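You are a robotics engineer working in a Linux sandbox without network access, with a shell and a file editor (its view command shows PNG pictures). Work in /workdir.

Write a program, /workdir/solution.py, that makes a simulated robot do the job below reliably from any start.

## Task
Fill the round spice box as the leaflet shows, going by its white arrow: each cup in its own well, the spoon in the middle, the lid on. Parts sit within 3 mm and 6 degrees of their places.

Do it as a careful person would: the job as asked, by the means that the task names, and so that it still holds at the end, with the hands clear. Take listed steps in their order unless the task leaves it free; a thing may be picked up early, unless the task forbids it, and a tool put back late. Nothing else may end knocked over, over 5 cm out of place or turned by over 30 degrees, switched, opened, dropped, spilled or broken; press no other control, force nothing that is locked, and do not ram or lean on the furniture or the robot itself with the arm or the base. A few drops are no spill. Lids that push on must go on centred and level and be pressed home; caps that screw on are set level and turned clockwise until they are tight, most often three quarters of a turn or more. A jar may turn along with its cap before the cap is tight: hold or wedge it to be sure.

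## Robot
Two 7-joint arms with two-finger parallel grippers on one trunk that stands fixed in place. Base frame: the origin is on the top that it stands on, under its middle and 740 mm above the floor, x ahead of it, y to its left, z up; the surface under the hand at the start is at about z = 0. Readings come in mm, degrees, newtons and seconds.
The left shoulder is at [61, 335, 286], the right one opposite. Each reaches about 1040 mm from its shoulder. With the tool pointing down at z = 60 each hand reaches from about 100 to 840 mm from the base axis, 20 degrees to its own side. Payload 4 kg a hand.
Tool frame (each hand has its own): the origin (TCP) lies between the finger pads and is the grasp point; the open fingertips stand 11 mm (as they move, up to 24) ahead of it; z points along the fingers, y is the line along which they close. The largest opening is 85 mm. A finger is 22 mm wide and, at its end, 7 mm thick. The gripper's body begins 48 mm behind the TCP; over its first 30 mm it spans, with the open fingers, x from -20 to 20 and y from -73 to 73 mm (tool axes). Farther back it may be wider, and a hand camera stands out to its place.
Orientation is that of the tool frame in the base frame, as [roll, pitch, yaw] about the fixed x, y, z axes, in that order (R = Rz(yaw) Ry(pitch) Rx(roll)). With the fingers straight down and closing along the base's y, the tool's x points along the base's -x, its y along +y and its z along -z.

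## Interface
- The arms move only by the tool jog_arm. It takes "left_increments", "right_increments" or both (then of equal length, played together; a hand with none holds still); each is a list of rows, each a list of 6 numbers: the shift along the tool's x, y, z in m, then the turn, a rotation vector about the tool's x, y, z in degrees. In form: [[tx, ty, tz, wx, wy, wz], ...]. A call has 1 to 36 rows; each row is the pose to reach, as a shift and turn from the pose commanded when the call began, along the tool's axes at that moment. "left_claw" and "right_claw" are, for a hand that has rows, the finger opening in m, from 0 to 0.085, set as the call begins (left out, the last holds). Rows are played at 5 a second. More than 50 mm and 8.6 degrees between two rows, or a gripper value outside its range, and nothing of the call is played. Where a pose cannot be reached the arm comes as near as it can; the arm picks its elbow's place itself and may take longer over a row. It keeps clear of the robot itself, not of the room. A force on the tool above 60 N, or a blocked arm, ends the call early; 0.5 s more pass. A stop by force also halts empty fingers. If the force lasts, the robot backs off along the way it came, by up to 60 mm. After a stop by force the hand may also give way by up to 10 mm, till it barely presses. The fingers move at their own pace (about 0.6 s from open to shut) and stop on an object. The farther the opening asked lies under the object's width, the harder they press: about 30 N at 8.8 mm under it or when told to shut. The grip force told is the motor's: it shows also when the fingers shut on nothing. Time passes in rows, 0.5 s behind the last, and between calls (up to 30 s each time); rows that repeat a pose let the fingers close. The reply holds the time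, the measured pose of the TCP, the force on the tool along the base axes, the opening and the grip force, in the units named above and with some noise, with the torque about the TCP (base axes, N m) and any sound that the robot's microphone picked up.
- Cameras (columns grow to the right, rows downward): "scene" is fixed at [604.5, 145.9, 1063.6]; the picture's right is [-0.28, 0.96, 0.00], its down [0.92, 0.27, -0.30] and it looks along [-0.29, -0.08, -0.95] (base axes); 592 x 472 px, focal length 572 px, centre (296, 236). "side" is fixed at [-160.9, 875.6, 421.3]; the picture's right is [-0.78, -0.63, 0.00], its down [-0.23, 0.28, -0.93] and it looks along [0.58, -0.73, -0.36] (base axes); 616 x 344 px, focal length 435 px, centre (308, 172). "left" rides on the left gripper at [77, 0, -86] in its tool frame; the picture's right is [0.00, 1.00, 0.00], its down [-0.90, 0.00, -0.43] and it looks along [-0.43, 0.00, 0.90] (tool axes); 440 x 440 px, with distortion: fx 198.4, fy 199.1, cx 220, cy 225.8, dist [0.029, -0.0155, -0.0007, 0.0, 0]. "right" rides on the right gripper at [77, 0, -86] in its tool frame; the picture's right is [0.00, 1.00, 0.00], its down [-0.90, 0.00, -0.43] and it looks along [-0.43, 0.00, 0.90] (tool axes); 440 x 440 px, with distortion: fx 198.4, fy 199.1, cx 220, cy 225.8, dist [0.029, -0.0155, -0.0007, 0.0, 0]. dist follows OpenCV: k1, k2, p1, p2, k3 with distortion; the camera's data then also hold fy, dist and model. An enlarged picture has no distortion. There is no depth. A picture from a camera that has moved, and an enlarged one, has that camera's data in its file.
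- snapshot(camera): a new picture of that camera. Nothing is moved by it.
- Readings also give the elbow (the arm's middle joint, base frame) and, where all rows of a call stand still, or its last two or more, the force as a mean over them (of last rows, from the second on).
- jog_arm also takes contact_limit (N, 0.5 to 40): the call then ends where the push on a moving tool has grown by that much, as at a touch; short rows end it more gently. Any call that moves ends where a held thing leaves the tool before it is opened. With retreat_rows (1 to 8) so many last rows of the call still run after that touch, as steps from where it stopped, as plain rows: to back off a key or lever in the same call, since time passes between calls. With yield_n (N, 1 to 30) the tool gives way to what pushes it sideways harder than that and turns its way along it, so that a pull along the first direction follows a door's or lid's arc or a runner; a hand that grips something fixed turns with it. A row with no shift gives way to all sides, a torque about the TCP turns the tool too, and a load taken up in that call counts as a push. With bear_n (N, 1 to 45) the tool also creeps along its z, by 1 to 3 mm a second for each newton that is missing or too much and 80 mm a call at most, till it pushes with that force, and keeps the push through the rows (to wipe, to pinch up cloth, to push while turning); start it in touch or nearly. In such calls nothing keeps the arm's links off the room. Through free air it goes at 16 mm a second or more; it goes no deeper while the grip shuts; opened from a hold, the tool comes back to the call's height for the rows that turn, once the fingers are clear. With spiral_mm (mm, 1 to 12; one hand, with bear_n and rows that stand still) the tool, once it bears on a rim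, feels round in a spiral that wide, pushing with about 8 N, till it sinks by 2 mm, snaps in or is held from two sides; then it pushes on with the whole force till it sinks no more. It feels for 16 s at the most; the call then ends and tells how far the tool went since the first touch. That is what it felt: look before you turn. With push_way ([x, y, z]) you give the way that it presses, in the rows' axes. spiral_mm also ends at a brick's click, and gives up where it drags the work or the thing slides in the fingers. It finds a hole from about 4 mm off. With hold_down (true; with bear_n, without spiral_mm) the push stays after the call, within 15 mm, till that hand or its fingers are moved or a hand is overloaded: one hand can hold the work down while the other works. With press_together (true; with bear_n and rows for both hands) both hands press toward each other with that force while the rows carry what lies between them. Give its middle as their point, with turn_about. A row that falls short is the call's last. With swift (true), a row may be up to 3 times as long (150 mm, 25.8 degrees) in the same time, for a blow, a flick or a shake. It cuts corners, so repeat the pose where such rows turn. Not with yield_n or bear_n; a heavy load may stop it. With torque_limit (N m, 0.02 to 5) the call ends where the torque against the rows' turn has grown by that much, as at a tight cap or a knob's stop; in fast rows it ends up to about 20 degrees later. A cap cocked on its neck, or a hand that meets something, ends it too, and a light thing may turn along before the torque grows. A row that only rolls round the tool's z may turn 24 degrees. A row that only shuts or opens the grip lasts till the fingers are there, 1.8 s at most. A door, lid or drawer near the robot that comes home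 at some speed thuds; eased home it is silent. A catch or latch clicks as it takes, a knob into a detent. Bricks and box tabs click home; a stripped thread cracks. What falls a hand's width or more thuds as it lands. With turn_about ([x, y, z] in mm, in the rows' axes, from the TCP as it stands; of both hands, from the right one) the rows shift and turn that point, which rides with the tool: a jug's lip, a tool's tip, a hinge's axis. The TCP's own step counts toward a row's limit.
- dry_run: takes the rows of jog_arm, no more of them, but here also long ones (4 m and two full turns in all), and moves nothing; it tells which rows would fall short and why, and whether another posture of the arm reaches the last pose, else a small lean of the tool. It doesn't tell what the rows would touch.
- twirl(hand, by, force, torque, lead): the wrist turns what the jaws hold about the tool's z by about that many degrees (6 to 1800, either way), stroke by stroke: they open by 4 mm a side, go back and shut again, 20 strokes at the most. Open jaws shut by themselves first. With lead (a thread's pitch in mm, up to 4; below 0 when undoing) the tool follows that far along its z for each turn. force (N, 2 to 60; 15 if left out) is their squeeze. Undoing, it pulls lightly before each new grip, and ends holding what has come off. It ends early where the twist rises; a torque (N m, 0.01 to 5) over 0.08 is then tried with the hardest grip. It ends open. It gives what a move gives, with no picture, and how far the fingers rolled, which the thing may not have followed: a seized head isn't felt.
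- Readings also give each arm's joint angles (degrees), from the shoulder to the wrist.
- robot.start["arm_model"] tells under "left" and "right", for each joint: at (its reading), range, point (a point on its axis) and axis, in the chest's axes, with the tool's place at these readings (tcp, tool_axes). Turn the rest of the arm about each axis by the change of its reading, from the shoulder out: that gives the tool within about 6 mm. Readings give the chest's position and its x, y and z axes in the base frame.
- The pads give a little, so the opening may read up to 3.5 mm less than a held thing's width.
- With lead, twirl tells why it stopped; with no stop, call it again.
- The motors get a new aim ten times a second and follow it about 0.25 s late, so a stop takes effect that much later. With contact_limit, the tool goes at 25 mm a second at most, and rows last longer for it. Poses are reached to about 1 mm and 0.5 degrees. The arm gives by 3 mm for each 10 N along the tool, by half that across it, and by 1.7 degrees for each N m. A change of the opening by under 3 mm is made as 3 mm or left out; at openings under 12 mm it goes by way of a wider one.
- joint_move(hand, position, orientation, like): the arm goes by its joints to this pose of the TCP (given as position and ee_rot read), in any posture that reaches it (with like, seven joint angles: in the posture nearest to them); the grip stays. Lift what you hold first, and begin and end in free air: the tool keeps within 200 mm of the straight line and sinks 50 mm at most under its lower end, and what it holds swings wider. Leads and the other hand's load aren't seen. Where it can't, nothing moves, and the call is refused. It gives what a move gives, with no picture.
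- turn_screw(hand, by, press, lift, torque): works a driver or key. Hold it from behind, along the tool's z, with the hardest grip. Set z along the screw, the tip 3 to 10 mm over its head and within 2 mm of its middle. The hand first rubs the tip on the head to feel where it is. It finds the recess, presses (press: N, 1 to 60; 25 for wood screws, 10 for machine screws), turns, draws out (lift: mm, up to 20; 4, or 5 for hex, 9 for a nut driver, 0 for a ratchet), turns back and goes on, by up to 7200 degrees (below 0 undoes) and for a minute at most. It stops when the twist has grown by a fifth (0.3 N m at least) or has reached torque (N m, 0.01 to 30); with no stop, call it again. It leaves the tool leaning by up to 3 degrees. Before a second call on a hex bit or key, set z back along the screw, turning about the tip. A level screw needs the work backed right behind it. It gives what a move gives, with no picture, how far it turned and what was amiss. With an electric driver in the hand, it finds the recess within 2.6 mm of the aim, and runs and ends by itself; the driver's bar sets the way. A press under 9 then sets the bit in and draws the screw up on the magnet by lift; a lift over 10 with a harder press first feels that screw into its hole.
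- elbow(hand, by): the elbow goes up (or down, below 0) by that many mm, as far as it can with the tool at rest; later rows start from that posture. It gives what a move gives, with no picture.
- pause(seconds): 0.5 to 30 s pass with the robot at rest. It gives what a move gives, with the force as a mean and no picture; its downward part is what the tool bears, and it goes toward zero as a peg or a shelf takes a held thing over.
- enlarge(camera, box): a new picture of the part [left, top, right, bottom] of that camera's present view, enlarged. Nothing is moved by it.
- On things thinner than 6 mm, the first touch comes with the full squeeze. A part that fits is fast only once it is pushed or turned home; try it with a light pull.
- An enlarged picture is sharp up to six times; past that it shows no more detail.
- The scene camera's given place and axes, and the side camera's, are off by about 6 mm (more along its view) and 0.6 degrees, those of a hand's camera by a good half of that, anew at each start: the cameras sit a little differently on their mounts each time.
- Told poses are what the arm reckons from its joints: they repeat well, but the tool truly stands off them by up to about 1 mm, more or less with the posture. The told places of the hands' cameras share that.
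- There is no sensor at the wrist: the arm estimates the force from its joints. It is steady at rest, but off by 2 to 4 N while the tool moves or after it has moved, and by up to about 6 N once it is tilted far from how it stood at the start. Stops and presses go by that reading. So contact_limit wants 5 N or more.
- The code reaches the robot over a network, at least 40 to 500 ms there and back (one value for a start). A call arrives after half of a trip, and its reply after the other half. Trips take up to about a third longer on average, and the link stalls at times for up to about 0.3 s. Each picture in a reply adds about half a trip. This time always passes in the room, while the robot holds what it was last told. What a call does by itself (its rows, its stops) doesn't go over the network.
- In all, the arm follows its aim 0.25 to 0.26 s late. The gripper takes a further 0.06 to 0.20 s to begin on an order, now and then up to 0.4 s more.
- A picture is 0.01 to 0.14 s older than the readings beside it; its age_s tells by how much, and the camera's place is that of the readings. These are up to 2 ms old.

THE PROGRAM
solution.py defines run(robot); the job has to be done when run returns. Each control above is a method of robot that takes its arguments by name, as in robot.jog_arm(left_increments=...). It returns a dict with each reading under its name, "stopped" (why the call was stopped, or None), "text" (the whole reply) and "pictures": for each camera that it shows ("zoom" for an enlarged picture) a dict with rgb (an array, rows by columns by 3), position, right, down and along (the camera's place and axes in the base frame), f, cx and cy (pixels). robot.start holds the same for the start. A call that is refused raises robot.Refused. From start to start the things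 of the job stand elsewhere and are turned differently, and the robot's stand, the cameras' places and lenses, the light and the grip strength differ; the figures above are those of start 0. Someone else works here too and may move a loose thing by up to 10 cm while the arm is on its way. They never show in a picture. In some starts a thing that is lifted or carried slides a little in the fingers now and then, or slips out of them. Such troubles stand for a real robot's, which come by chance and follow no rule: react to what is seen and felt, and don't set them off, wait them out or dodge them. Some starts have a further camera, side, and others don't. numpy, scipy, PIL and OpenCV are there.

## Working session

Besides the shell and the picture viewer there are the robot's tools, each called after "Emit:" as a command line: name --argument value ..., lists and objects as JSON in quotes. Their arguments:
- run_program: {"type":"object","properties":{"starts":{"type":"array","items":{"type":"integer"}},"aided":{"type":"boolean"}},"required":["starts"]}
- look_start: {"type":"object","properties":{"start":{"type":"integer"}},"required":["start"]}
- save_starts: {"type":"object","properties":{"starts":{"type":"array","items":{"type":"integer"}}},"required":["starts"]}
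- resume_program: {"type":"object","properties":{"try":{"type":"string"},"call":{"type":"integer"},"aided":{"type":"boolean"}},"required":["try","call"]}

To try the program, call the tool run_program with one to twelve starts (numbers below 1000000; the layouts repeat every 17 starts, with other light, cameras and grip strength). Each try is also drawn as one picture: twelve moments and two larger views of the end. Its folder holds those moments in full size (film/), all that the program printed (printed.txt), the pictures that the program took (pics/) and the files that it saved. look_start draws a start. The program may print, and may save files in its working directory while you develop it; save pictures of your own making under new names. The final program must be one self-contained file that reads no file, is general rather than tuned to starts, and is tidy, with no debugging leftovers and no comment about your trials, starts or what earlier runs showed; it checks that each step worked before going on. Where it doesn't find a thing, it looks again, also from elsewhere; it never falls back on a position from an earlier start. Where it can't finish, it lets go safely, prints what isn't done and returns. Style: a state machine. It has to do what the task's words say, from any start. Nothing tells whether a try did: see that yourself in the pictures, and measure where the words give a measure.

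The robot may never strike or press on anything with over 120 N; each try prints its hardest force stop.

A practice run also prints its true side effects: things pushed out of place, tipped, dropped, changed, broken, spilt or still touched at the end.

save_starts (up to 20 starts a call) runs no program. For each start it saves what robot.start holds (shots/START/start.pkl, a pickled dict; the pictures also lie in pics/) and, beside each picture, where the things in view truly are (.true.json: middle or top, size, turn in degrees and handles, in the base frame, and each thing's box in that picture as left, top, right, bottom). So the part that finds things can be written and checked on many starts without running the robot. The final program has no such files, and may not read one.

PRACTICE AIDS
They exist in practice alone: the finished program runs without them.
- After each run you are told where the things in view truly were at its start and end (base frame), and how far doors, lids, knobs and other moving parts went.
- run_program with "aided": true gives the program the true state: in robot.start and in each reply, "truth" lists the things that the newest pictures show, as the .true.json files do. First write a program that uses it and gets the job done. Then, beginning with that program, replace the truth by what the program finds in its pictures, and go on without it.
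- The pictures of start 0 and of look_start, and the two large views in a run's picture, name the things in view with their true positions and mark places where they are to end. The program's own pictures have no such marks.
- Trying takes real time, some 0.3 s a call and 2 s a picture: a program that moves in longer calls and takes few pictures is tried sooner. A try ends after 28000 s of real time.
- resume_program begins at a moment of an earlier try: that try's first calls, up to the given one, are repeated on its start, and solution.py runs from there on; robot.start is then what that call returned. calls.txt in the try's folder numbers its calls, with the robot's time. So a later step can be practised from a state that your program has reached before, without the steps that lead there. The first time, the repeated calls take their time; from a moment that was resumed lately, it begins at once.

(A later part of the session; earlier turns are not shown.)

```bash
cd /workdir; cat src/12_room.py src/13_parts.py src/14_plan.py
```

```text
# ---------------------------------------------------------------- bodies and obstacles

def finger_tip(width):
    """How far the fingertips stand ahead of the TCP at this opening."""
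    return min(24.0, np.sqrt(57.0 ** 2 - (width / 2 - 5.0) ** 2) - 32.0)


def hand_parts(width):
    """The hand as convex parts, each an array of balls (x, y, z, radius) in the tool frame."""
    tip, half = finger_tip(width), width / 2
    parts = []
    for side in (-1, 1):
        parts.append([(x, side * (half + y), tip - 2, 2) for x in (-9, 0, 9) for y in (2, 5)]
                     + [(x, side * (half + 7), tip - z, 6) for x in (-6, 6) for z in (12, 22, 32)])
        parts.append([(x, side * (half + y), tip - 47, 11) for x in (-8, 8) for y in (10, 22)]
                     + [(0, side * (half + 22 + k * (36 - half)), tip - 47 - k * (39 + tip), 16) for k in (0.3, 0.65, 1)])
    parts.append([(0, y, -68, 22) for y in (-22, 0, 22)])
    parts.append([(-44, y, z, 16) for y in (-8, 8) for z in (-90, -112)])
    parts.append([(80, 0, -100, 23), (55, 0, -113, 10)])
    parts.append([(57, y, -150, 26) for y in (-26, 0, 26)])
    parts.append([(0, 0, z, radius) for z, radius in ((-120, 42), (-150, 42), (-185, 44), (-220, 48), (-260, 52))])
    return [np.array(part, float) for part in parts]


def placed(balls, origin, axes):
    """Balls given in a frame, for an array of poses of that frame."""
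    centres = balls[:, :3] @ transposed(axes) + origin[..., None, :]
    return np.concatenate([centres, np.broadcast_to(balls[:, 3:], centres.shape[:-1] + (1,))], -1)


def link_balls(points):
    """Balls along the upper arm (the first six) and the forearm."""
    shoulder, elbow, wrist = (points[..., i, None, :] for i in (1, 3, 5))
    upper = shoulder + np.linspace(0, 1, 7)[:-1, None] * (elbow - shoulder)
    fore = elbow + np.linspace(0, 1, 6)[:, None] * (wrist - elbow)
    centres = np.concatenate([upper, fore], -2)
    radii = np.array([72, 68, 52, 50, 52, 66, 70, 62, 48, 46, 56, 60], float)
    return np.concatenate([centres, np.broadcast_to(radii[:, None], centres.shape[:-1] + (1,))], -1)


def column(foot, radius, top):
    return "column", (foot[0], foot[1], radius, top)


def block(centre, axes, half_size):
    return "block", (np.array(centre, float), axes, np.array(half_size, float))


def rod(start, end, radius):
    return "rod", (np.array(start, float), np.array(end, float), radius)


def wall(normal, offset):
    return "wall", (np.array(normal, float), offset)


def distance_to(obstacle, points):
    kind, shape = obstacle
    if kind == "wall":
        return shape[1] - points @ shape[0]
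    if kind == "rod":
        start, end, radius = shape
        share = np.clip((points - start) @ (end - start) / max(length(end - start) ** 2, 1e-9), 0, 1)
        return length(points - start - share[..., None] * (end - start)) - radius
    if kind == "column":
        x, y, radius, top = shape
        beyond = np.stack([np.hypot(points[..., 0] - x, points[..., 1] - y) - radius, points[..., 2] - top], -1)
    else:
        beyond = np.abs((points - shape[0]) @ shape[1]) - shape[2]
    return length(np.maximum(beyond, 0)) + np.minimum(beyond.max(-1), 0)


def gaps(obstacles, balls, horizon=30.0):
    """For each set of balls, its gap to each obstacle, up to the horizon."""
    sets = balls.reshape(-1, *balls.shape[-2:])
    result = np.full((len(sets), len(obstacles) + 1), horizon)
    for first in range(0, sets.shape[1], 6):
        group = sets[:, first:first + 6]
        middle = group[..., :3].mean(1)
        size = (length(group[..., :3] - middle[:, None]) + group[..., 3]).max(1)
        for i, obstacle in enumerate(obstacles):
            near = np.flatnonzero(distance_to(obstacle, middle) - size < horizon)
            if len(near):
                gap = (distance_to(obstacle, group[near, :, :3]) - group[near, :, 3]).min(1)
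                result[near, i] = np.minimum(result[near, i], gap)
    return result.reshape(balls.shape[:-2] + (-1,))


def crowding(gap):
    """A cost that grows as the gaps along the last axis close, and soars once one is shut."""
    return (40 * np.exp(-np.maximum(gap, 0) / 5) + np.where(gap < 0, BLOCKED - 50 * gap, 0)).sum(-1)


BLOCKED = 1000.0
TABLE = wall(-UP, 0.0)
MAST = [column((0, 0), 56, 75), block((-28, 0, 104), np.eye(3), (97, 36, 23)), rod((0, 0, 110), (-245, 0, 1000), 28)]


# ---------------------------------------------------------------- the parts as loads

def ring_of_balls(radius, z, count, size):
    return np.column_stack([(radius - size) * heading(np.arange(count) * 360.0 / count) + z * UP, np.full(count, size)])


@dataclass(eq=False)
class Kind:
    """How a kind of part is held and carried."""
    height: float
    width: float         # between the pads
    opening: float       # of the fingers on the way down to it
    release: float       # of the fingers when letting go
    overlap: float       # how far the fingertips reach below its top
    hover: float         # distance from which the hand looks before it takes it
    carry_height: float  # of its underside
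    leans: tuple
    balls: np.ndarray
    grip_x: float = 0.0
    round: bool = True

    def tcp_over_foot(self, lean):
        """The TCP seen from the part's foot, for a tool with yaw 0."""
        lowest = 8 * np.cos(np.radians(lean)) + 11 * np.sin(np.radians(lean))
        return (self.height - self.overlap + lowest) * UP - (finger_tip(self.width) - 8) * tool_axes(0.0, lean)[:, 2]

    def load(self, lean):
        axes = tool_axes(0.0, lean)
        return placed(self.balls, -self.tcp_over_foot(lean) @ axes, axes.T)


CUP = Kind(CUP_HEIGHT, 48, 66, 58, 18, 70, 54, (0, 12, 22, 32, 42, 52, 62),
           np.concatenate([ring_of_balls(CUP_RADIUS, z, 6, 8) for z in (8, 24)]))
SPOON = Kind(SPOON_HEIGHT, 12, 28, 22, 8, 70, 54, (0, 12, 22),
             np.array([(x, 0, 8, 10) for x in np.linspace(-50, 50, 6)]), grip_x=-12.0, round=False)
LID = Kind(LID_HEIGHT, 26, 54, 48, 14, 80, 56, (0, 12, 22),
           np.concatenate([ring_of_balls(LID_RADIUS, z, 24, 8) for z in (8, 34)] + [ring_of_balls(60, 8, 6, 8)]))


@dataclass(eq=False)
class Part:
    """A part, or the place where it is to go. The foot is the middle of its underside."""
    name: str
    kind: Kind
    foot: np.ndarray
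    yaw: float = 0.0

    def grasps(self, yaws, lean):
        tcp = self.foot + self.kind.grip_x * heading(self.yaw) + turn_z(yaws) @ self.kind.tcp_over_foot(lean)
        return np.column_stack([tcp, yaws, np.full(len(yaws), lean)])

    def lift(self, grasps, backward):
        """Corners of the way up to carrying height: straight up, or back along the tool from under an overhang."""
        rise = max(self.kind.carry_height - self.foot[2], 14.0)
        along = pose_axes(grasps)[..., 2]
        way = along / along[..., 2:] if backward else UP + 0 * along
        clear = shifted(grasps, 12 * UP + 0 * along)
        return np.stack([grasps, clear, shifted(clear, (rise - 12) * way)], -2)

    def obstacles(self):
        top = self.foot[2] + self.kind.height
        if self.kind is CUP:
            return [column(self.foot, CUP_RADIUS + 1, top)]
        if self.kind is LID:
            return [column(self.foot, LID_RADIUS + 2, self.foot[2] + LID_SKIRT), column(self.foot, KNOB_RADIUS + 2, top)]
        return [block(at_height(self.foot, 0), turn_z(self.yaw), (42, 13, top))]


@dataclass(eq=False)
class Pick:
    joints: np.ndarray
    hover: np.ndarray
    grasp: np.ndarray
    backward: bool
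    cost: float


# ---------------------------------------------------------------- motion planning

def spread(start, end, count):
    """Evenly spaced steps from start to end, along a new next-to-last axis."""
    return start[..., None, :] + np.linspace(0, 1, count)[:, None] * (end - start)[..., None, :]


def through(corners, count):
    """Steps along straight pieces through the corners (next-to-last axis), the first corner left out."""
    steps = spread(corners[..., :-1, :], corners[..., 1:, :], count + 1)[..., 1:, :]
    return steps.reshape(corners.shape[:-2] + (-1, corners.shape[-1]))


def pose_axes(pose):
    """A pose is (x, y, z, yaw, lean)."""
    return tool_axes(pose[..., 3], pose[..., 4])


def shifted(pose, shift):
    return pose + np.concatenate([shift, np.zeros(np.shape(shift)[:-1] + (2,))], -1)


class Planner:
    """Finds clear postures and paths for one arm among given obstacles."""

    def __init__(self, arm, obstacles):
        self.arm, self.obstacles = arm, obstacles
        self.random = np.random.default_rng()

    def hand_cost(self, poses, width):
        """Crowding of the hand alone along paths of poses."""
        balls = placed(np.concatenate(hand_parts(width)), poses[..., :3], pose_axes(poses))
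        return crowding(gaps(self.obstacles + [column(self.arm.base, 54, 230)], balls).min(-2))

    def arm_cost(self, joints, width, load=None):
        """Crowding of the arm, with the hand's load, along paths of postures, and nearness to the joint limits."""
        tcp, tool, points, _ = self.arm.forward(joints)
        hand, links = placed(np.concatenate(hand_parts(width)), tcp, tool), link_balls(points)
        if load is not None:
            hand = np.concatenate([hand, placed(load, tcp, tool)], -2)
        outer = np.concatenate([hand, links[..., 9:, :]], -2)
        upper = links[..., None, :4, :]
        own = (length(outer[..., -15:, None, :3] - upper[..., :3]) - outer[..., -15:, None, 3] - upper[..., 3]).min((-1, -2))
        gap = np.concatenate([gaps(self.obstacles, np.concatenate([links[..., 1:, :], hand], -2)),
                              gaps([column(self.arm.base, 54, 230), rod(*self.arm.points[[1, 1]], 70)], outer),
                              own[..., None]], -1)
        slack = self.arm.slack(joints).min(-1)
        return crowding(gap.min(-2)) + crowding(slack[..., None] - 3)

    def postures(self, poses, width):
        """For each usable way to hold each pose: the pose's index, the joint angles and a cost."""
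        index, swivel, flip = (a.ravel() for a in np.meshgrid(np.arange(len(poses)), (0, -20, 20, -45, 45), (1, -1)))
        joints, miss = self.arm.posture(poses[index, :3], pose_axes(poses[index]), swivel, flip)
        usable = (miss < 0.5) & (self.arm.slack(joints) > 4) & (np.abs(joints[:, 3]) > 22)
        index, swivel, joints = index[usable], swivel[usable], joints[usable]
        if not len(index):
            return index, joints, np.zeros(0)
        cost = self.arm_cost(joints[:, None], width) + 0.15 * np.abs(swivel) + 10 * np.exp(-np.abs(joints[:, 5]) / 12)
        order = np.argsort(cost)[:np.sum(cost < BLOCKED)]
        return index[order], joints[order], cost[order]

    def track(self, joints, poses):
        """The postures that the arm takes along paths of poses, and a cost for falling short or whipping round."""
        taken, worst, axes = [joints], 0, pose_axes(poses)
        for k in range(poses.shape[-2]):
            joints, miss = self.arm.follow(joints, poses[..., k, :3], axes[..., k, :, :])
            worst = np.maximum(worst, miss)
            taken.append(joints)
        taken = np.stack(taken, -2)
        travel = np.abs(np.diff(taken, axis=-2))
        stretched = np.abs(taken[..., 3]).min(-1) < 18
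        whipping = np.maximum(travel[..., :6].max((-1, -2)) - 12, 0)
        return taken, BLOCKED * ((worst > 2.0) | stretched) + 0.03 * travel.sum((-1, -2)) + 4 * whipping

    def search(self, start, end, scatter, cost_of, good=60.0):
        """Corners of the cheapest path found from start to end: straight if that is good, else by two detour points."""
        best = spread(start, end, 4)
        best_cost = cost_of(best[None])[0]
        if best_cost < good:
            return best[[0, 3]], best_cost
        for scale in (0.5, 1.0, 1.5, 1.0, 0.6, 1.5, 1.0, 0.5):
            tries = np.repeat(best[None], 90, 0)
            noise = self.random.normal(size=(90, 3, len(start))) * scatter * scale * self.random.random((90, 1, 1))
            tries[:, 1:3] += noise[:, :2] + noise[:, 2:]
            costs = cost_of(tries)
            if costs.min() < best_cost:
                best, best_cost = tries[costs.argmin()], costs.min()
            if best_cost < 2 * good:
                break
        return best, best_cost

    def joint_path(self, start, end, width):
        """Postures to pass through with the empty hand, or None."""
        ends = self.arm_cost(np.array([start, end])[:, None], width)

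        def cost_of(corners):
            steps = through(corners, 10)
            if ends[0] >= BLOCKED:
                steps = steps[:, 4:]
            return self.arm_cost(steps, width) - ends[ends < BLOCKED].sum() + 0.02 * np.abs(np.diff(corners, axis=1)).sum((1, 2))

        corners, cost = self.search(start, end, np.array([25, 20, 20, 20, 15, 20, 15.0]), cost_of, good=25.0)
        return corners[1:] if cost + ends[ends < BLOCKED].sum() < BLOCKED else None

    def carry_cost(self, joints, corners, part, drop):
        """Cost of carrying a part through the corners and of lowering it by `drop` at the last one."""
        taken, cost = self.track(joints, through(corners, 24 // (corners.shape[1] - 1)))
        cost = cost + self.arm_cost(taken[:, 1:], part.kind.width, part.kind.load(corners[0, 0, 4]))
        last = corners[:, -1]
        taken, lowering = self.track(taken[:, -1], spread(last, shifted(last, -drop * UP), 4)[:, 1:])
        return cost + lowering + self.arm_cost(taken, part.kind.release)

    def carry(self, joints, starts, costs, part, goal):
        """The best way to bring a part over its goal from any of the lifted starts: index, corners and cost."""
        kind, lean = part.kind, starts[0, 4]
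        drop = kind.carry_height - goal.foot[2]
        if kind.round:
            yaws = np.arange(0.0, 360.0, 12.0)
        else:
            yaws = np.unique(np.round(wrapped(starts[:, 3] + goal.yaw - part.yaw), 2))
        ends = goal.grasps(yaws, lean)
        end_costs = self.hand_cost(spread(ends, shifted(ends, drop * UP), 3), kind.release)
        reached = np.isin(np.arange(len(ends)), self.postures(ends, kind.release)[0])
        pairs = []
        for i, start in enumerate(starts):
            swing = wrapped(bearing(goal.foot - self.arm.base) - bearing(start[:3] - self.arm.base))
            for j in np.flatnonzero(reached & (end_costs < BLOCKED)):
                if kind.round or abs(wrapped(yaws[j] - start[3] - goal.yaw + part.yaw)) < 0.1:
                    for roll in wrapped(yaws[j] - start[3] - swing) + np.array([-360, 0, 360]):
                        if abs(roll) < 300:
                            pairs.append((costs[i] + end_costs[j] + 0.06 * abs(roll), i, j, start[3] + swing + roll))
        if not pairs:
            return 0, None, np.inf
        pairs = np.array(sorted(pairs))
        pairs = pairs[np.unique(np.linspace(0, 1, 130) ** 2.5 * (len(pairs) - 1) // 1 + np.arange(130)).astype(int) % len(pairs)]
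        index = pairs[:, 1].astype(int)
        ends = shifted(ends[pairs[:, 2].astype(int)], drop * UP)
        ends[:, 3] = pairs[:, 3]
        corners = np.stack([starts[index], ends], 1)
        totals = costs[index] + self.carry_cost(joints[index], corners, part, drop)
        order = np.argsort(totals)
        best = index[order[0]], corners[order[0]], totals[order[0]]
        for k in order[[0, len(order) // 8, len(order) // 3]] if best[2] >= BLOCKED else ():
            def cost_of(tries):
                tries[..., 2] = np.maximum(tries[..., 2], corners[k, :, 2].min())
                return self.carry_cost(np.repeat(joints[index[k]][None], len(tries), 0), tries, part, drop)

            found, cost = self.search(*corners[k], np.array([70, 70, 60, 30, 0.0]), cost_of, good=80.0)
            if cost + costs[index[k]] < best[2]:
                best = index[k], found, cost + costs[index[k]]
            if best[2] < BLOCKED:
                break
        return best

    def pick(self, part, goal, lean, shunned=()):
        """The best grasp at this lean from which the part can be brought to its goal, or None."""
        kind = part.kind
        yaws = np.arange(0.0, 360.0, 10.0) if kind.round else part.yaw + np.array([0.0, 180.0])
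        grasps = part.grasps(np.array([y for y in yaws if all(abs(wrapped(y - s)) > 15 for s in shunned)]), lean)
        hovers = shifted(grasps, -kind.hover * pose_axes(grasps)[..., 2])
        clear = self.hand_cost(spread(hovers, grasps, 4), kind.opening) < BLOCKED
        grasps, hovers = grasps[clear], hovers[clear]
        index, joints, _ = self.postures(hovers, kind.opening) if clear.any() else ((), None, None)
        if not len(index):
            return None
        grasps, hovers = grasps[index], hovers[index]
        taken, costs = self.track(joints, spread(hovers, grasps, 5)[:, 1:])
        costs = costs + self.arm_cost(taken, kind.opening) + 0.1 * np.abs(joints[:, 2])
        lifts = np.stack([part.lift(grasps, backward) for backward in (False, True)])
        tracks = [self.track(taken[:, -1], through(lift, 2)) for lift in lifts]
        lifting = np.array([cost + self.arm_cost(path[:, 2:], kind.width, kind.load(lean)) + 10 * backward
                            for backward, (path, cost) in enumerate(tracks)])
        way, rows = lifting.argmin(0), np.arange(len(costs))
        lifts, costs = lifts[way, rows], costs + lifting[way, rows]
        lifted = np.array([path[:, -1] for path, _ in tracks])[way, rows]
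        order = np.argsort(costs)
        order = order[costs[order] < BLOCKED]
        order = order[np.sort(np.unique(index[order] * 2 + (joints[order, 5] > 0), return_index=True)[1])][:16]
        if not len(order):
            return None
        best, _, cost = self.carry(lifted[order], lifts[order, -1], costs[order], part, goal)
        k = order[best]
        return Pick(joints[k], hovers[k], grasps[k], bool(way[k]), cost) if cost < BLOCKED else None
```

```bash
cd /workdir; cat src/20_view.py src/22_fit.py src/23_shapes.py
```

```text
# ---------------------------------------------------------------- pictures

class View:
    """One picture with its camera; `mount` corrects the told camera by a shift and a turn in its own axes."""

    def __init__(self, picture, mount=(0,) * 6):
        self.image = np.asarray(picture["rgb"], np.float32)
        self.told_position = np.array(picture["position"], float)
        self.told_axes = Rotation.from_matrix(np.array([picture[k] for k in ("right", "down", "along")]).T).as_matrix()
        self.focal = np.array([picture["f"], picture.get("fy", picture["f"])], float)
        self.centre = np.array([picture["cx"], picture["cy"]], float)
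        self.distortion = np.array(picture.get("dist", np.zeros(5)), float)
        self.size = np.array(self.image.shape[1::-1])
        self.remount(mount)

    def remount(self, mount):
        self.position = self.told_position + self.told_axes @ np.asarray(mount[:3], float)
        self.axes = self.told_axes @ Rotation.from_rotvec(mount[3:], degrees=True).as_matrix()

    def project(self, points):
        local = (np.asarray(points, float) - self.position) @ self.axes
        x, y = np.moveaxis(local[..., :2] / np.maximum(local[..., 2:], 1e-3), -1, 0)
        k1, k2, p1, p2, k3 = self.distortion
        r = np.minimum(x * x + y * y, 3.0)
        gain = 1 + r * (k1 + r * (k2 + r * k3))
        bent = [x * gain + 2 * p1 * x * y + p2 * (r + 2 * x * x), y * gain + p1 * (r + 2 * y * y) + 2 * p2 * x * y]
        return np.stack(bent, -1) * self.focal + self.centre

    def rays(self, pixels):
        pixels = np.asarray(pixels, float)
        flat = cv2.undistortPoints(((pixels - self.centre) / self.focal).reshape(-1, 1, 2), np.eye(3), self.distortion)
        return np.concatenate([flat.reshape(pixels.shape), np.ones(pixels.shape[:-1] + (1,))], -1) @ self.axes.T

    def on_level(self, pixels, z):
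        rays = self.rays(pixels)
        return self.position + rays * (z - self.position[2]) / np.minimum(rays[..., 2:], -1e-3)

    def shows(self, points, border=2):
        pixels = self.project(points)
        return ((pixels > border) & (pixels < self.size - border)).all(-1)

    def colours(self, points, image=None):
        """The picture's colours where these points appear."""
        image = self.image if image is None else image
        pixels = np.clip(self.project(points) - 0.5, -5, self.size + 5).astype(np.float32)
        count = pixels.size // 2
        table = np.resize(pixels, (-(-count // 1024), 1024, 2))
        found = cv2.remap(image, table, None, cv2.INTER_LINEAR, borderMode=cv2.BORDER_REPLICATE)
        return found.reshape((-1,) + image.shape[2:])[:count].reshape(pixels.shape[:-1] + image.shape[2:])

    def grain(self, points):
        """Millimetres per pixel at these points."""
        return (np.asarray(points) - self.position) @ self.axes[:, 2] / self.focal[0]


# ---------------------------------------------------------------- fitting outlines to edges

BRIGHTER, DARKER = (1 / 3, 1 / 3, 1 / 3), (-1 / 3, -1 / 3, -1 / 3)
OFF_WOOD, OFF_YELLOW = (-0.3, 0.8, 0.3), (-0.4, -0.6, 0.7)


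def outline(points, normals, change, line=False):
    """Rows of point, outward normal, the step in log colour sought along it, and 1 where it is a thin line instead."""
    return np.column_stack([points, normals, np.broadcast_to(change, points.shape), np.full(len(points), float(line))])


def circle(radius, count, z=0.0, centre=0.0):
    """Points on a level circle, and their outward normals."""
    normals = heading(np.arange(count) * 360.0 / count)
    return centre + radius * normals + z * UP, normals


def polygon(corners, spacing, z, inset=2.5):
    """Points along a level, counter-clockwise polygon, short of its corners, and their outward normals."""
    corners = np.column_stack([corners, np.full(len(corners), z)])
    points, normals = [], []
    for start, end in zip(corners, np.roll(corners, -1, 0)):
        side = length(end - start)
        steps = np.linspace(inset, side - inset, int(side / spacing) + 1)[:, None]
        points.append(start + steps * (end - start) / side)
        normals.append(np.cross(end - start, UP) / side + 0 * steps)
    return np.concatenate(points), np.concatenate(normals)


def silhouette(rings, count, eye):
    """The outermost points, as the eye sees them, of a turned body given by rings (radius, z)."""
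    normals = circle(1, count)[1]
    points = np.array([radius * normals + z * UP for radius, z in rings])
    ground = eye + (points - eye) * eye[2] / (eye[2] - points[..., 2:])
    return points[(ground * normals).sum(-1).argmax(0), np.arange(count)], normals


def find_edges(view, points, normals, tangents, rows, reach):
    """How far along its normal the edge of each outline point lies, preferring near ones, and its strength."""
    step = max(0.4 * float(np.median(view.grain(points))), reach / 24)
    offsets = np.arange(-int(reach / step) - 5, int(reach / step) + 6) * step
    spots = (points[:, None, None] + offsets[:, None, None] * normals[:, None, None]
             + np.linspace(-2.5, 2.5, 3)[:, None] * step * tangents[:, None, None])
    colours = view.colours(spots).mean(2) + 12
    signal = (colours / colours.mean(1, keepdims=True) * rows[:, None, 6:9]).sum(-1)
    slope = 7 * ndimage.gaussian_filter1d(signal, 2.0, axis=1, order=1, mode="nearest")
    ridge = 3 * (ndimage.gaussian_filter1d(signal, 1.5, mode="nearest") - ndimage.gaussian_filter1d(signal, 4.0, mode="nearest"))
    response = np.where(rows[:, 9:] > 0, ridge, slope)
    peaks = (response[:, 1:-1] >= response[:, :-2]) & (response[:, 1:-1] > response[:, 2:])
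    score = response[:, 1:-1] * peaks * np.exp(-0.5 * (offsets[1:-1] / reach) ** 2) * (np.abs(offsets[1:-1]) <= reach)
    index, best = np.arange(len(points)), score.argmax(1) + 1
    before, top, after = (response[index, best + k] for k in (-1, 0, 1))
    fraction = np.clip(0.5 * (before - after) / np.minimum(before - 2 * top + after, -1e-9), -1, 1)
    return offsets[best] + fraction * step, np.where(score.max(1) > 0, top, 0.0)


def hidden(view, points, obstacles):
    """Which points lie behind one of the obstacles."""
    toward = view.position - points
    toward /= length(toward)[:, None]
    samples = points[:, None] + np.geomspace(4, 110, 14)[:, None] * toward[:, None]
    return np.any([(distance_to(obstacle, samples) < 0).any(1) for obstacle in obstacles] + [~view.shows(points)], axis=0)


class Sighting:
    """The edges of a body that one view shows near where the body is thought to be."""

    def __init__(self, view, shape, origin, axes, reach, obstacles):
        rows = shape((view.position - origin) @ axes)
        rows = rows[~hidden(view, origin + rows[:, :3] @ axes.T, obstacles)]
        self.view, self.points, self.normals, self.weights = view, rows[:, :3], rows[:, 3:6], np.zeros(len(rows))
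        self.pixels = np.zeros((0, 2))
        if len(rows):
            points, normals = origin + self.points @ axes.T, self.normals @ axes.T
            offsets, strength = find_edges(view, points, normals, np.cross(normals, axes[:, 2]), rows, reach)
            self.pixels = view.project(points + offsets[:, None] * normals)
            self.weights = np.clip(strength / 0.2, 0, 1)
        self.rays = view.rays(self.pixels) @ view.axes if len(rows) else np.zeros((0, 3))

    def errors(self, origin, axes):
        """Millimetres by which the edges miss the outline of a body at this pose."""
        eye, rays = (self.view.position - origin) @ axes, self.rays @ self.view.axes.T @ axes
        planes = np.cross(np.cross(self.normals, UP), rays)
        return ((self.points - eye) * planes).sum(-1) / length(planes)


def robust_fit(errors_of, weights, start, prior, sigmas, scale):
    """Reweighted least squares that ignores errors far beyond `scale` and keeps near the prior."""
    values = np.array(start, float)
    for _ in range(4):
        errors = errors_of(values)
        slopes = np.array([errors_of(values + 0.01 * unit) - errors for unit in np.eye(len(values))]) * 100
        trust = weights / (1 + (errors / scale) ** 2) ** 2 / (3 * scale) ** 2
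        values -= np.linalg.solve((slopes * trust) @ slopes.T + np.diag(sigmas ** -2.0),
                                  (slopes * trust) @ errors + (values - prior) / sigmas ** 2)
    return values


def moved(origin, axes, frame, change):
    """A pose after a shift along, and a turn about, the axes of a frame."""
    return origin + frame @ change[:3], Rotation.from_rotvec(frame @ change[3:], degrees=True).as_matrix() @ axes


def fit_body(view, shape, origin, axes, sigmas, reaches, obstacles=(), frame=np.eye(3)):
    """Refines a body's pose by its edges; also gives the share of its visible outline that was found."""
    change, sigmas = np.zeros(6), np.maximum(sigmas, 1e-3)
    for reach in reaches:
        seen = Sighting(view, shape, *moved(origin, axes, frame, change), reach, obstacles)
        if len(seen.points) < 12:
            return origin, axes, 0.0
        change = robust_fit(lambda values: seen.errors(*moved(origin, axes, frame, values)),
                            seen.weights, change, 0.0, sigmas, reach / 2.5)
    origin, axes = moved(origin, axes, frame, change)
    close = np.abs(seen.errors(origin, axes)) < 0.3 + 0.4 * view.grain(origin)
    return origin, axes, float(np.mean(close & (seen.weights > 0.25)))


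def calibrate(views, shape, origin, axes, obstacles):
    """The mount of a hand camera and the pose of the box, from several views of the box."""
    values = np.zeros(9)
    sigmas = np.array([4, 4, 8, 0.4, 0.4, 0.4, 30, 30, 10.0])

    def pose(values):
        for view in views:
            view.remount(values[:6])
        return origin + [values[6], values[7], 0], turn_z(values[8]) @ axes

    fits = [fit_body(view, shape, origin, axes, np.array([20, 20, 10, 1, 1, 6]), (14, 10, 7, 5, 3, 2), obstacles) for view in views]
    sightings = [Sighting(view, shape, *fit[:2], 1.5, obstacles) for view, fit in zip(views, fits)]
    weights = np.concatenate([seen.weights for seen in sightings])
    for scale in (20, 5, 1.5, 0.6):
        values = robust_fit(lambda values: np.concatenate([seen.errors(*pose(values)) for seen in sightings]),
                            weights, values, 0.0, sigmas, scale)
    return values[:6], *pose(values), [fit[2] for fit in fits]


# ---------------------------------------------------------------- the things' outlines, as functions of the eye's place

def box_shape(filled=()):
    """The outline of the box, with the rims of the cups in the wells that are filled."""
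    fixed = [outline(*polygon(SLOT, 4, BOX_TOP), BRIGHTER), outline(*polygon(ARROW, 2, BOX_TOP), DARKER)]
    for well, angle in enumerate(WELL_ANGLES):
        if well in filled:
            fixed.append(outline(*circle(RIM_RADIUS, 16, WELL_FLOOR + CUP_HEIGHT, WELL_RING * heading(angle)), BRIGHTER, True))
        else:
            fixed.append(outline(*circle(WELL_RADIUS, 30, WELL_LIP, WELL_RING * heading(angle)), BRIGHTER))
    rings = [(BOX_RADIUS, 0.0), (BOX_RADIUS, LEDGE_TOP), (PLATEAU_RADIUS, BOX_TOP)]
    return lambda eye: np.concatenate(fixed + [outline(*silhouette(rings, 100, eye), OFF_WOOD)])


def cup_shape(spice, held=False):
    """Where the spice's colour ends at the rim. White shows no such edge: there the rim itself serves."""
    if spice != "rock sugar":
        rows = outline(*circle(RIM_RADIUS - 0.4, 48, CUP_HEIGHT), (0, 0.4, 0.6))
    elif held:
        rows = outline(*circle(CUP_RADIUS, 48, CUP_HEIGHT), DARKER)
    else:
        rows = outline(*circle(RIM_RADIUS, 48, CUP_HEIGHT), (1, 1, 1), True)
    return lambda eye: rows


def spoon_shape(eye):
    points, normals = polygon([(-39.5, -6), (7.5, -6), (7.5, 6), (-39.5, 6)], 2, 11.0, inset=2)
    hidden_end = np.where(normals[:, 0] * eye[0] > 0, 9.0, -1.0) * np.abs(normals[:, 0])
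    handle = outline(points - hidden_end[:, None] * UP, normals, OFF_YELLOW)
    bowl = outline(*circle(BOWL_RADIUS, 36, centre=BOWL), OFF_YELLOW)
    return np.concatenate([handle[(normals[:, 0] < 0.5) | (np.abs(points[:, 1]) > 3)], bowl[bowl[:, 3] > -0.5]])


def lid_shape(eye):
    """The bright band above the lid's lower edge, its shoulder, and the far side of its knob."""
    knob = outline(*circle(KNOB_RADIUS - 0.5, 40, LID_HEIGHT - 1.1), OFF_WOOD)
    return np.concatenate([outline(*circle(108.5, 60, 10.6), BRIGHTER), outline(*circle(111.9, 60, 10.7), DARKER),
                           outline(*circle(109.6, 60, 36.3), (-1.2, 2.4, -0.9)), knob[knob[:, 3:6] @ heading(bearing(eye)) < 0.1]])


def panel_shape(eye):
    return outline(*circle(PANEL_RADIUS, 60, centre=PANEL), BRIGHTER)


def sheet_shape(eye):
    half = SHEET_WIDTH / 2
    rows = outline(*polygon([(-half, 0), (half, 0), (half, SHEET_HEIGHT), (-half, SHEET_HEIGHT)], 8, 0.0, inset=6), (-1, 0, 0))
    return np.concatenate([rows[rows[:, 1] < 0.6 * SHEET_HEIGHT], panel_shape(eye)])
```

```bash
cd /workdir; cat src/24_find.py src/40_hand.py
```

```text
# ---------------------------------------------------------------- finding things by colour

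CELL = 2.5
WORK_AREA = np.array([(-300.0, -800.0), (850.0, 800.0)])


def tones_of(colours):
    red, green, blue = np.moveaxis(np.log(colours + 6), -1, 0)
    return np.stack([(red + green + blue) / 3, red - green, (red + green) / 2 - blue], -1)


def likeness(tones, tone, spread=(0.35, 0.15, 0.2)):
    return np.exp(-0.5 * (((tones - np.float32(tone)) / np.float32(spread)) ** 2).sum(-1))


def table_like(tones):
    return (tones[..., 1] < 0.05) & (np.abs(tones[..., 2] - 0.05) < 0.2) & (tones[..., 0] > -0.8)


class Survey(View):
    """A wide view, with its tones taken against the table and with what stands in front of the table blanked out."""

    def __init__(self, picture, mount, bodies):
        super().__init__(picture, mount)
        self.open = np.ones(self.image.shape[:2], np.float32)
        for balls in bodies:
            self.blank(balls)
        self.tones = tones_of(self.image)
        spots = self.grid(0.0, 12.0)[0].reshape(-1, 3)
        tones = self.colours(spots[self.sees(spots)], self.tones)
        tones = tones[(tones[:, 0] > 4.1) & (np.abs(tones[:, 2]) < 0.3)]
        self.useful = len(tones) > 50
        if self.useful:
            self.tones -= np.median(tones[tones[:, 1] < np.quantile(tones[:, 1], 0.08) + 0.05], 0)

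    def blank(self, balls):
        """Blanks out the convex hull of some balls."""
        depth = (balls[:, :3] - self.position) @ self.axes[:, 2]
        balls = balls[depth > balls[:, 3] + 4]
        if len(balls):
            rims = balls[:, None, :3] + balls[:, None, 3:] * circle(1, 12)[0] @ self.axes.T
            pixels = np.clip(self.project(rims.reshape(-1, 3)), -9000, 9000).astype(np.int32)
            cv2.fillConvexPoly(self.open, cv2.convexHull(pixels), 0.0)

    def sees(self, points):
        toward = self.position - points
        return self.shows(points) & (self.colours(points, self.open) > 0.5) & (toward[..., 2] > 0.38 * length(toward))

    def grid(self, z, cell=CELL):
        """Points over the part of the work area in view, at one height."""
        border = self.on_level(self.size * np.array([(u, v) for u in (0, 0.5, 1) for v in (0, 0.5, 1)]), z)[:, :2]
        near = np.clip(border, self.position[:2] - 2.4 * self.position[2], self.position[:2] + 2.4 * self.position[2])
        low, high = np.clip([near.min(0), near.max(0)], *WORK_AREA)
        x, y = np.meshgrid(np.arange(low[0], high[0] + 2 * cell, cell), np.arange(low[1], high[1] + 2 * cell, cell), indexing="ij")
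        points = np.stack([x, y, np.full_like(x, z)], -1)
        return points, self.sees(points)

    def from_above(self, z):
        """Points of a level grid, the tones that are seen there, and which of them are in view."""
        points, seen = self.grid(z)
        return points, self.colours(points, self.tones), seen


def disc_mean(values, radius, inner=0.0):
    steps = np.arange(-int(radius / CELL), int(radius / CELL) + 1) * CELL
    distance = np.hypot(*np.meshgrid(steps, steps))
    kernel = np.float32((distance <= radius) & (distance >= inner))
    return cv2.filter2D(np.float32(values), -1, kernel / kernel.sum(), borderType=cv2.BORDER_CONSTANT)


def all_round(values, radius, count=12):
    """The values found at this distance from each cell, for each of several directions."""
    shifts = circle(radius / CELL, count)[0]
    return np.array([cv2.warpAffine(values, np.float32([[1, 0, y], [0, 1, x]]), values.shape[1::-1]) for x, y, _ in shifts])


def peaks(score, points, count, least):
    """The highest local maxima as (score, point)."""
    score = np.float32(score)
    found = np.argwhere((score == cv2.dilate(score, np.ones((13, 13), np.uint8))) & (score > least))
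    return sorted(((float(score[i, j]), points[i, j]) for i, j in found), key=lambda peak: -peak[0])[:count]


def table_points(view):
    """Corners of the table top, as far as this view shows it."""
    points, tones, seen = view.from_above(0.0)
    solid = disc_mean(table_like(cv2.blur(tones, (3, 3))) & seen, 25) > 0.98
    labels, count = ndimage.label(solid)
    large = np.flatnonzero(np.bincount(labels.ravel())[1:] * CELL ** 2 > 80 ** 2) + 1
    return points[ndimage.binary_dilation(np.isin(labels, large), iterations=10)][:, :2]


def find_box(view, filled, obstacles):
    """The pose of the box and the share of its outline that was found, or None."""
    points, tones, seen = view.from_above(BOX_TOP - 4)
    wood = likeness(tones, WOOD, (0.6, 0.2, 0.25)) * seen
    score = (disc_mean(wood, 105) / np.maximum(disc_mean(seen, 105), 0.45)
             - 2 * disc_mean(wood, 132, 120) / np.maximum(disc_mean(seen, 132, 120), 0.3))
    results = []
    for _, centre in peaks(score, points, 2, 0.2):
        yaws = np.arange(0.0, 360.0, 4.0)
        arrow = np.array([(26, -6, 0), (26, 6, 0), (31, 0, 0), (38, 0, 0)]) @ transposed(turn_z(yaws))
        shifts = np.array([(x, y, 0) for x in (-5, 0, 5) for y in (-5, 0, 5)])
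        white = likeness(view.colours(at_height(centre, BOX_TOP) + shifts[:, None, None] + arrow, view.tones),
                         (0.55, 0.17, 0.1), (0.45, 0.12, 0.15)).mean(-1).max(0)
        if white.max() > 0.3:
            yaw = yaws[ndimage.gaussian_filter1d(white, 2, mode="wrap").argmax()]
            results.append(fit_body(view, box_shape(filled), at_height(centre, 0), turn_z(yaw),
                                    np.array([15, 15, 8, 0, 0, 8]), (12, 8, 6, 4, 3), obstacles))
    return max(results, key=lambda result: result[2], default=None)


def find_cups(view, spices):
    """For each spice, the likely places of its cup's foot as (score, point), best first."""
    points, tones, seen = view.from_above(CUP_HEIGHT + 1)
    inside = disc_mean(tones, 15)
    weights = np.float32([1, 2, 2])
    contrast = np.max([np.abs(all_round(tones, radius) - inside) @ weights for radius in (22, 24.5, 27)], 0)
    bounded = np.clip(np.sort(contrast, 0)[1] / 0.25, 0, 1) * (disc_mean(seen, 22) > 0.7)
    found = {}
    for spice in spices:
        like = likeness(tones, SPICES[spice])
        filled = np.sort(all_round(like, 16.5), 0)[2]
        spilling = np.sort(all_round(like * likeness(tones, inside, (0.12, 0.08, 0.1)), 25.5), 0)[6:].mean(0)
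        score = np.sqrt(disc_mean(like, 15) * filled) * bounded * (1 - spilling)
        found[spice] = [(value, at_height(point, 2.0)) for value, point in peaks(score, points, 3, 0.15)]
    return found


def find_spoon(view, z):
    """The likeliest pose of the spoon lying at about this height as (score, foot, yaw), or None."""
    points, tones, seen = view.from_above(z + BOWL[2])
    gold = likeness(tones, GOLD, (0.6, 0.15, 0.3)) * seen
    yaws = np.arange(0.0, 360.0, 5.0)
    results = []
    for value, bowl in peaks(disc_mean(gold, 10) - 2 * disc_mean(gold, 21, 15), points, 5, 0.15):
        lanes = np.array([[(-x, y, 3) for x in np.linspace(25, 62, 8)] for y in (0, -12, 12)])
        tan = likeness(view.colours(bowl + lanes @ transposed(turn_z(yaws))[:, None], view.tones), HANDLE, (0.45, 0.12, 0.15)).mean(-1)
        handle = ndimage.gaussian_filter1d(tan[:, 0] - tan[:, 1:].mean(1), 1, mode="wrap")
        yaw = yaws[handle.argmax()]
        results.append((np.sqrt(value * max(handle.max(), 0)), bowl - turn_z(yaw) @ BOWL, yaw))
    return max(results, key=lambda result: result[0], default=None)


def find_knobs(view):
    """Likely places of the lid's foot as (score, point), best first."""
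    points, tones, seen = view.from_above(LID_HEIGHT - 6)
    knob = likeness(tones, KNOB, (0.5, 0.18, 0.22)) * seen
    score = disc_mean(knob, 11) - 2 * disc_mean(knob, 34, 22)
    return [(value, at_height(point, 0.0)) for value, point in peaks(score, points, 4, 0.2)]


def sheet_axes(yaw):
    """The axes of a leaflet that leans back toward this bearing."""
    return turn_z(yaw - 90) @ turn((1, 0, 0), SHEET_SLOPE)


def find_leaflet(view):
    """The pose of the leaflet and how well its print and edges fit, or None."""
    dark = np.concatenate([circle(radius, 7, centre=np.array(centre))[0] for centre, radius in DARK_DISCS])
    paper = np.array([(x, y, 0) for x in (-200, -97, 50, 192) for y in (10, 30, 112)] + [(-200, 150, 0), (-105, 235, 0), (0, 235, 0)])
    front = np.array([(x, -25, 0) for x in np.linspace(-100, 190, 6)])
    paper_like = likeness(view.tones, (0.4, 0.16, 0.06), (0.4, 0.08, 0.12))
    dark_like = likeness(view.tones, (-0.45, 0.38, 0.28), (0.45, 0.25, 0.3)) * (1 - paper_like)
    maps = [cv2.GaussianBlur(np.float32(like), (0, 0), 1.5) for like in (dark_like, paper_like, table_like(view.tones))]

    def scores(feet, yaw):
        spots = [dark @ sheet_axes(yaw).T, paper @ sheet_axes(yaw).T, front @ turn_z(yaw - 90).T]
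        total = 1.0
        for offsets, like in zip(spots, maps):
            points = feet[:, None] + offsets
            seen = view.shows(points) * view.colours(points, view.open)
            total = total * (view.colours(points, like) * seen).sum(1) / np.maximum(seen.sum(1), 0.55 * len(offsets))
        return total * ((view.position - feet) @ sheet_axes(yaw)[:, 2] > 30)

    points, seen = view.grid(0.0, 16.0)
    feet = points.reshape(-1, 3)
    feet = feet[(length(feet) > 200) & (feet[:, 0] > 0) & view.shows(feet, -60)]
    tries = [(feet[np.abs(wrapped(bearing(feet) - yaw)) < 55], yaw) for yaw in np.arange(-90.0, 91.0, 6.0)]
    tries = [(scores(feet, yaw), feet, yaw) for feet, yaw in tries if len(feet)]
    if not tries:
        return None
    score, feet, yaw = max(tries, key=lambda attempt: attempt[0].max())
    origin, axes, share = fit_body(view, sheet_shape, feet[score.argmax()], sheet_axes(yaw),
                                   np.array([20, 20, 5, 0, 0, 5]), (20, 14, 10, 6, 4))
    return origin, axes, share * min(1.0, score.max() / 0.2)


# ---------------------------------------------------------------- the robot

class Setback(Exception):
    """A step did not go as planned."""


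class Rig:
    """The robot with its latest readings."""

    def __init__(self, robot):
        self.robot, self.readings = robot, robot.start
        self.hands = {name: Hand(self, name) for name in HANDS}

    def call(self, control, **arguments):
        try:
            reply = getattr(self.robot, control)(**arguments)
        except self.robot.Refused as refusal:
            raise Setback(f"{control} was refused: {refusal}") from refusal
        if "left_position" in reply:
            self.readings = reply
        return reply

    def other(self, hand):
        return next(other for other in self.hands.values() if other is not hand)


class Hand:
    """One arm with its gripper. It keeps track of the commanded pose, from which the rows of a jog count."""

    def __init__(self, rig, name):
        self.rig, self.name = rig, name
        self.arm = Arm(rig.readings["arm_model"][name], rig.readings["chest position"], rig.readings["chest axes"])
        self.aim = self.position, self.axes

    def reading(self, key):
        return np.array(self.rig.readings[f"{self.name}_{key}"], float)

    @property
    def position(self):
        return self.reading("position")

    @property
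    def axes(self):
        return Rotation.from_euler("xyz", self.reading("ee_rot"), degrees=True).as_matrix()

    @property
    def joints(self):
        return self.reading("joint angles")

    @property
    def width(self):
        return float(np.clip(self.reading("width"), 0, 85))

    @property
    def pose(self):
        """The commanded pose as (x, y, z, yaw, lean)."""
        position, axes = self.aim
        return np.append(position, [bearing(axes[:, 1]) + 90, np.degrees(np.arctan2(axes[2, 0], -axes[2, 2]))])

    def arrive(self, position, axes, reply):
        """Notes where a move has ended; True if that is where it should."""
        miss, twist = length(self.position - position), length(self.axes - axes).max()
        exact = not reply["stopped"] and miss < 1.8 and twist < 0.015
        self.aim = (position, axes) if exact else (self.position, self.axes)
        return not reply["stopped"] and miss < 8 and twist < 0.06

    def rows(self, poses):
        position, axes = self.aim
        turns = Rotation.from_matrix(axes.T @ pose_axes(poses)).as_rotvec(degrees=True)
        return {f"{self.name}_increments": np.column_stack([(poses[:, :3] - position) @ axes / 1000, turns]).tolist()}

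    def jog(self, poses, opening=None, **options):
        if opening is not None:
            options[f"{self.name}_claw"] = opening / 1000
        reply = self.rig.call("jog_arm", **self.rows(poses), **options)
        return self.arrive(poses[-1, :3], pose_axes(poses[-1]), reply)

    def steps(self, corners, stride):
        """Rows from the commanded pose through the corners, easing in and out of each piece."""
        start, steps = self.pose, []
        corners = np.array(corners, float)
        corners[:, 3] -= 360 * np.round((corners[0, 3] - start[3]) / 360)
        for end in corners:
            count = int(np.ceil(max(length(end[:3] - start[:3]) / stride, length(end[3:] - start[3:]) / 6, 1)))
            shares = np.cumsum([0.5] + [1] * (count - 1) + [0.5]) / count if count > 1 else np.ones(1)
            steps.append(start + shares[:, None] * (end - start))
            start = end
        return np.concatenate(steps + [[start, start]])

    def glide(self, corners, stride=22.0, opening=None):
        """Moves through free air."""
        steps = self.steps(corners, stride)
        for poses in np.array_split(steps, -(-len(steps) // 28)):
            if len(steps) > 14 and "would fall short" in self.rig.call("dry_run", **self.rows(poses))["text"]:
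                raise Setback(f"the {self.name} arm cannot follow its path")
            if not self.jog(poses, opening):
                raise Setback(f"the {self.name} arm was stopped on its way")

    def feel(self, pose, stride=4.0, limit=9.0):
        """Moves straight to a pose, or until something is touched; True if nothing was."""
        stride = max(stride, length(pose[:3] - self.pose[:3]) / 30)
        return self.jog(self.steps([pose], stride), contact_limit=limit)

    def set_opening(self, opening):
        self.jog(np.array([self.pose] * 4), opening)

    def swing(self, postures):
        """Goes through postures by the joints."""
        for joints in postures:
            position, axes = self.arm.forward(joints)[:2]
            orientation = Rotation.from_matrix(axes).as_euler("xyz", degrees=True)
            reply = self.rig.call("joint_move", hand=self.name, position=position.tolist(),
                                  orientation=orientation.tolist(), like=joints.tolist())
            if not self.arrive(position, axes, reply):
                raise Setback(f"the {self.name} arm was stopped on its way")

    def obstacles(self):
        """This arm, as it stands, as obstacles for the other."""
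        tcp, axes, points, _ = self.arm.forward(self.joints)
        shoulder, elbow, wrist = points[[1, 3, 5]]
        return [column(self.arm.base, 75, 360), rod(shoulder, elbow, 75), rod(elbow, wrist, 72),
                rod(wrist, tcp - 110 * axes[:, 2], 100), rod(tcp - 60 * axes[:, 2], tcp - 30 * axes[:, 2], 80)]
```

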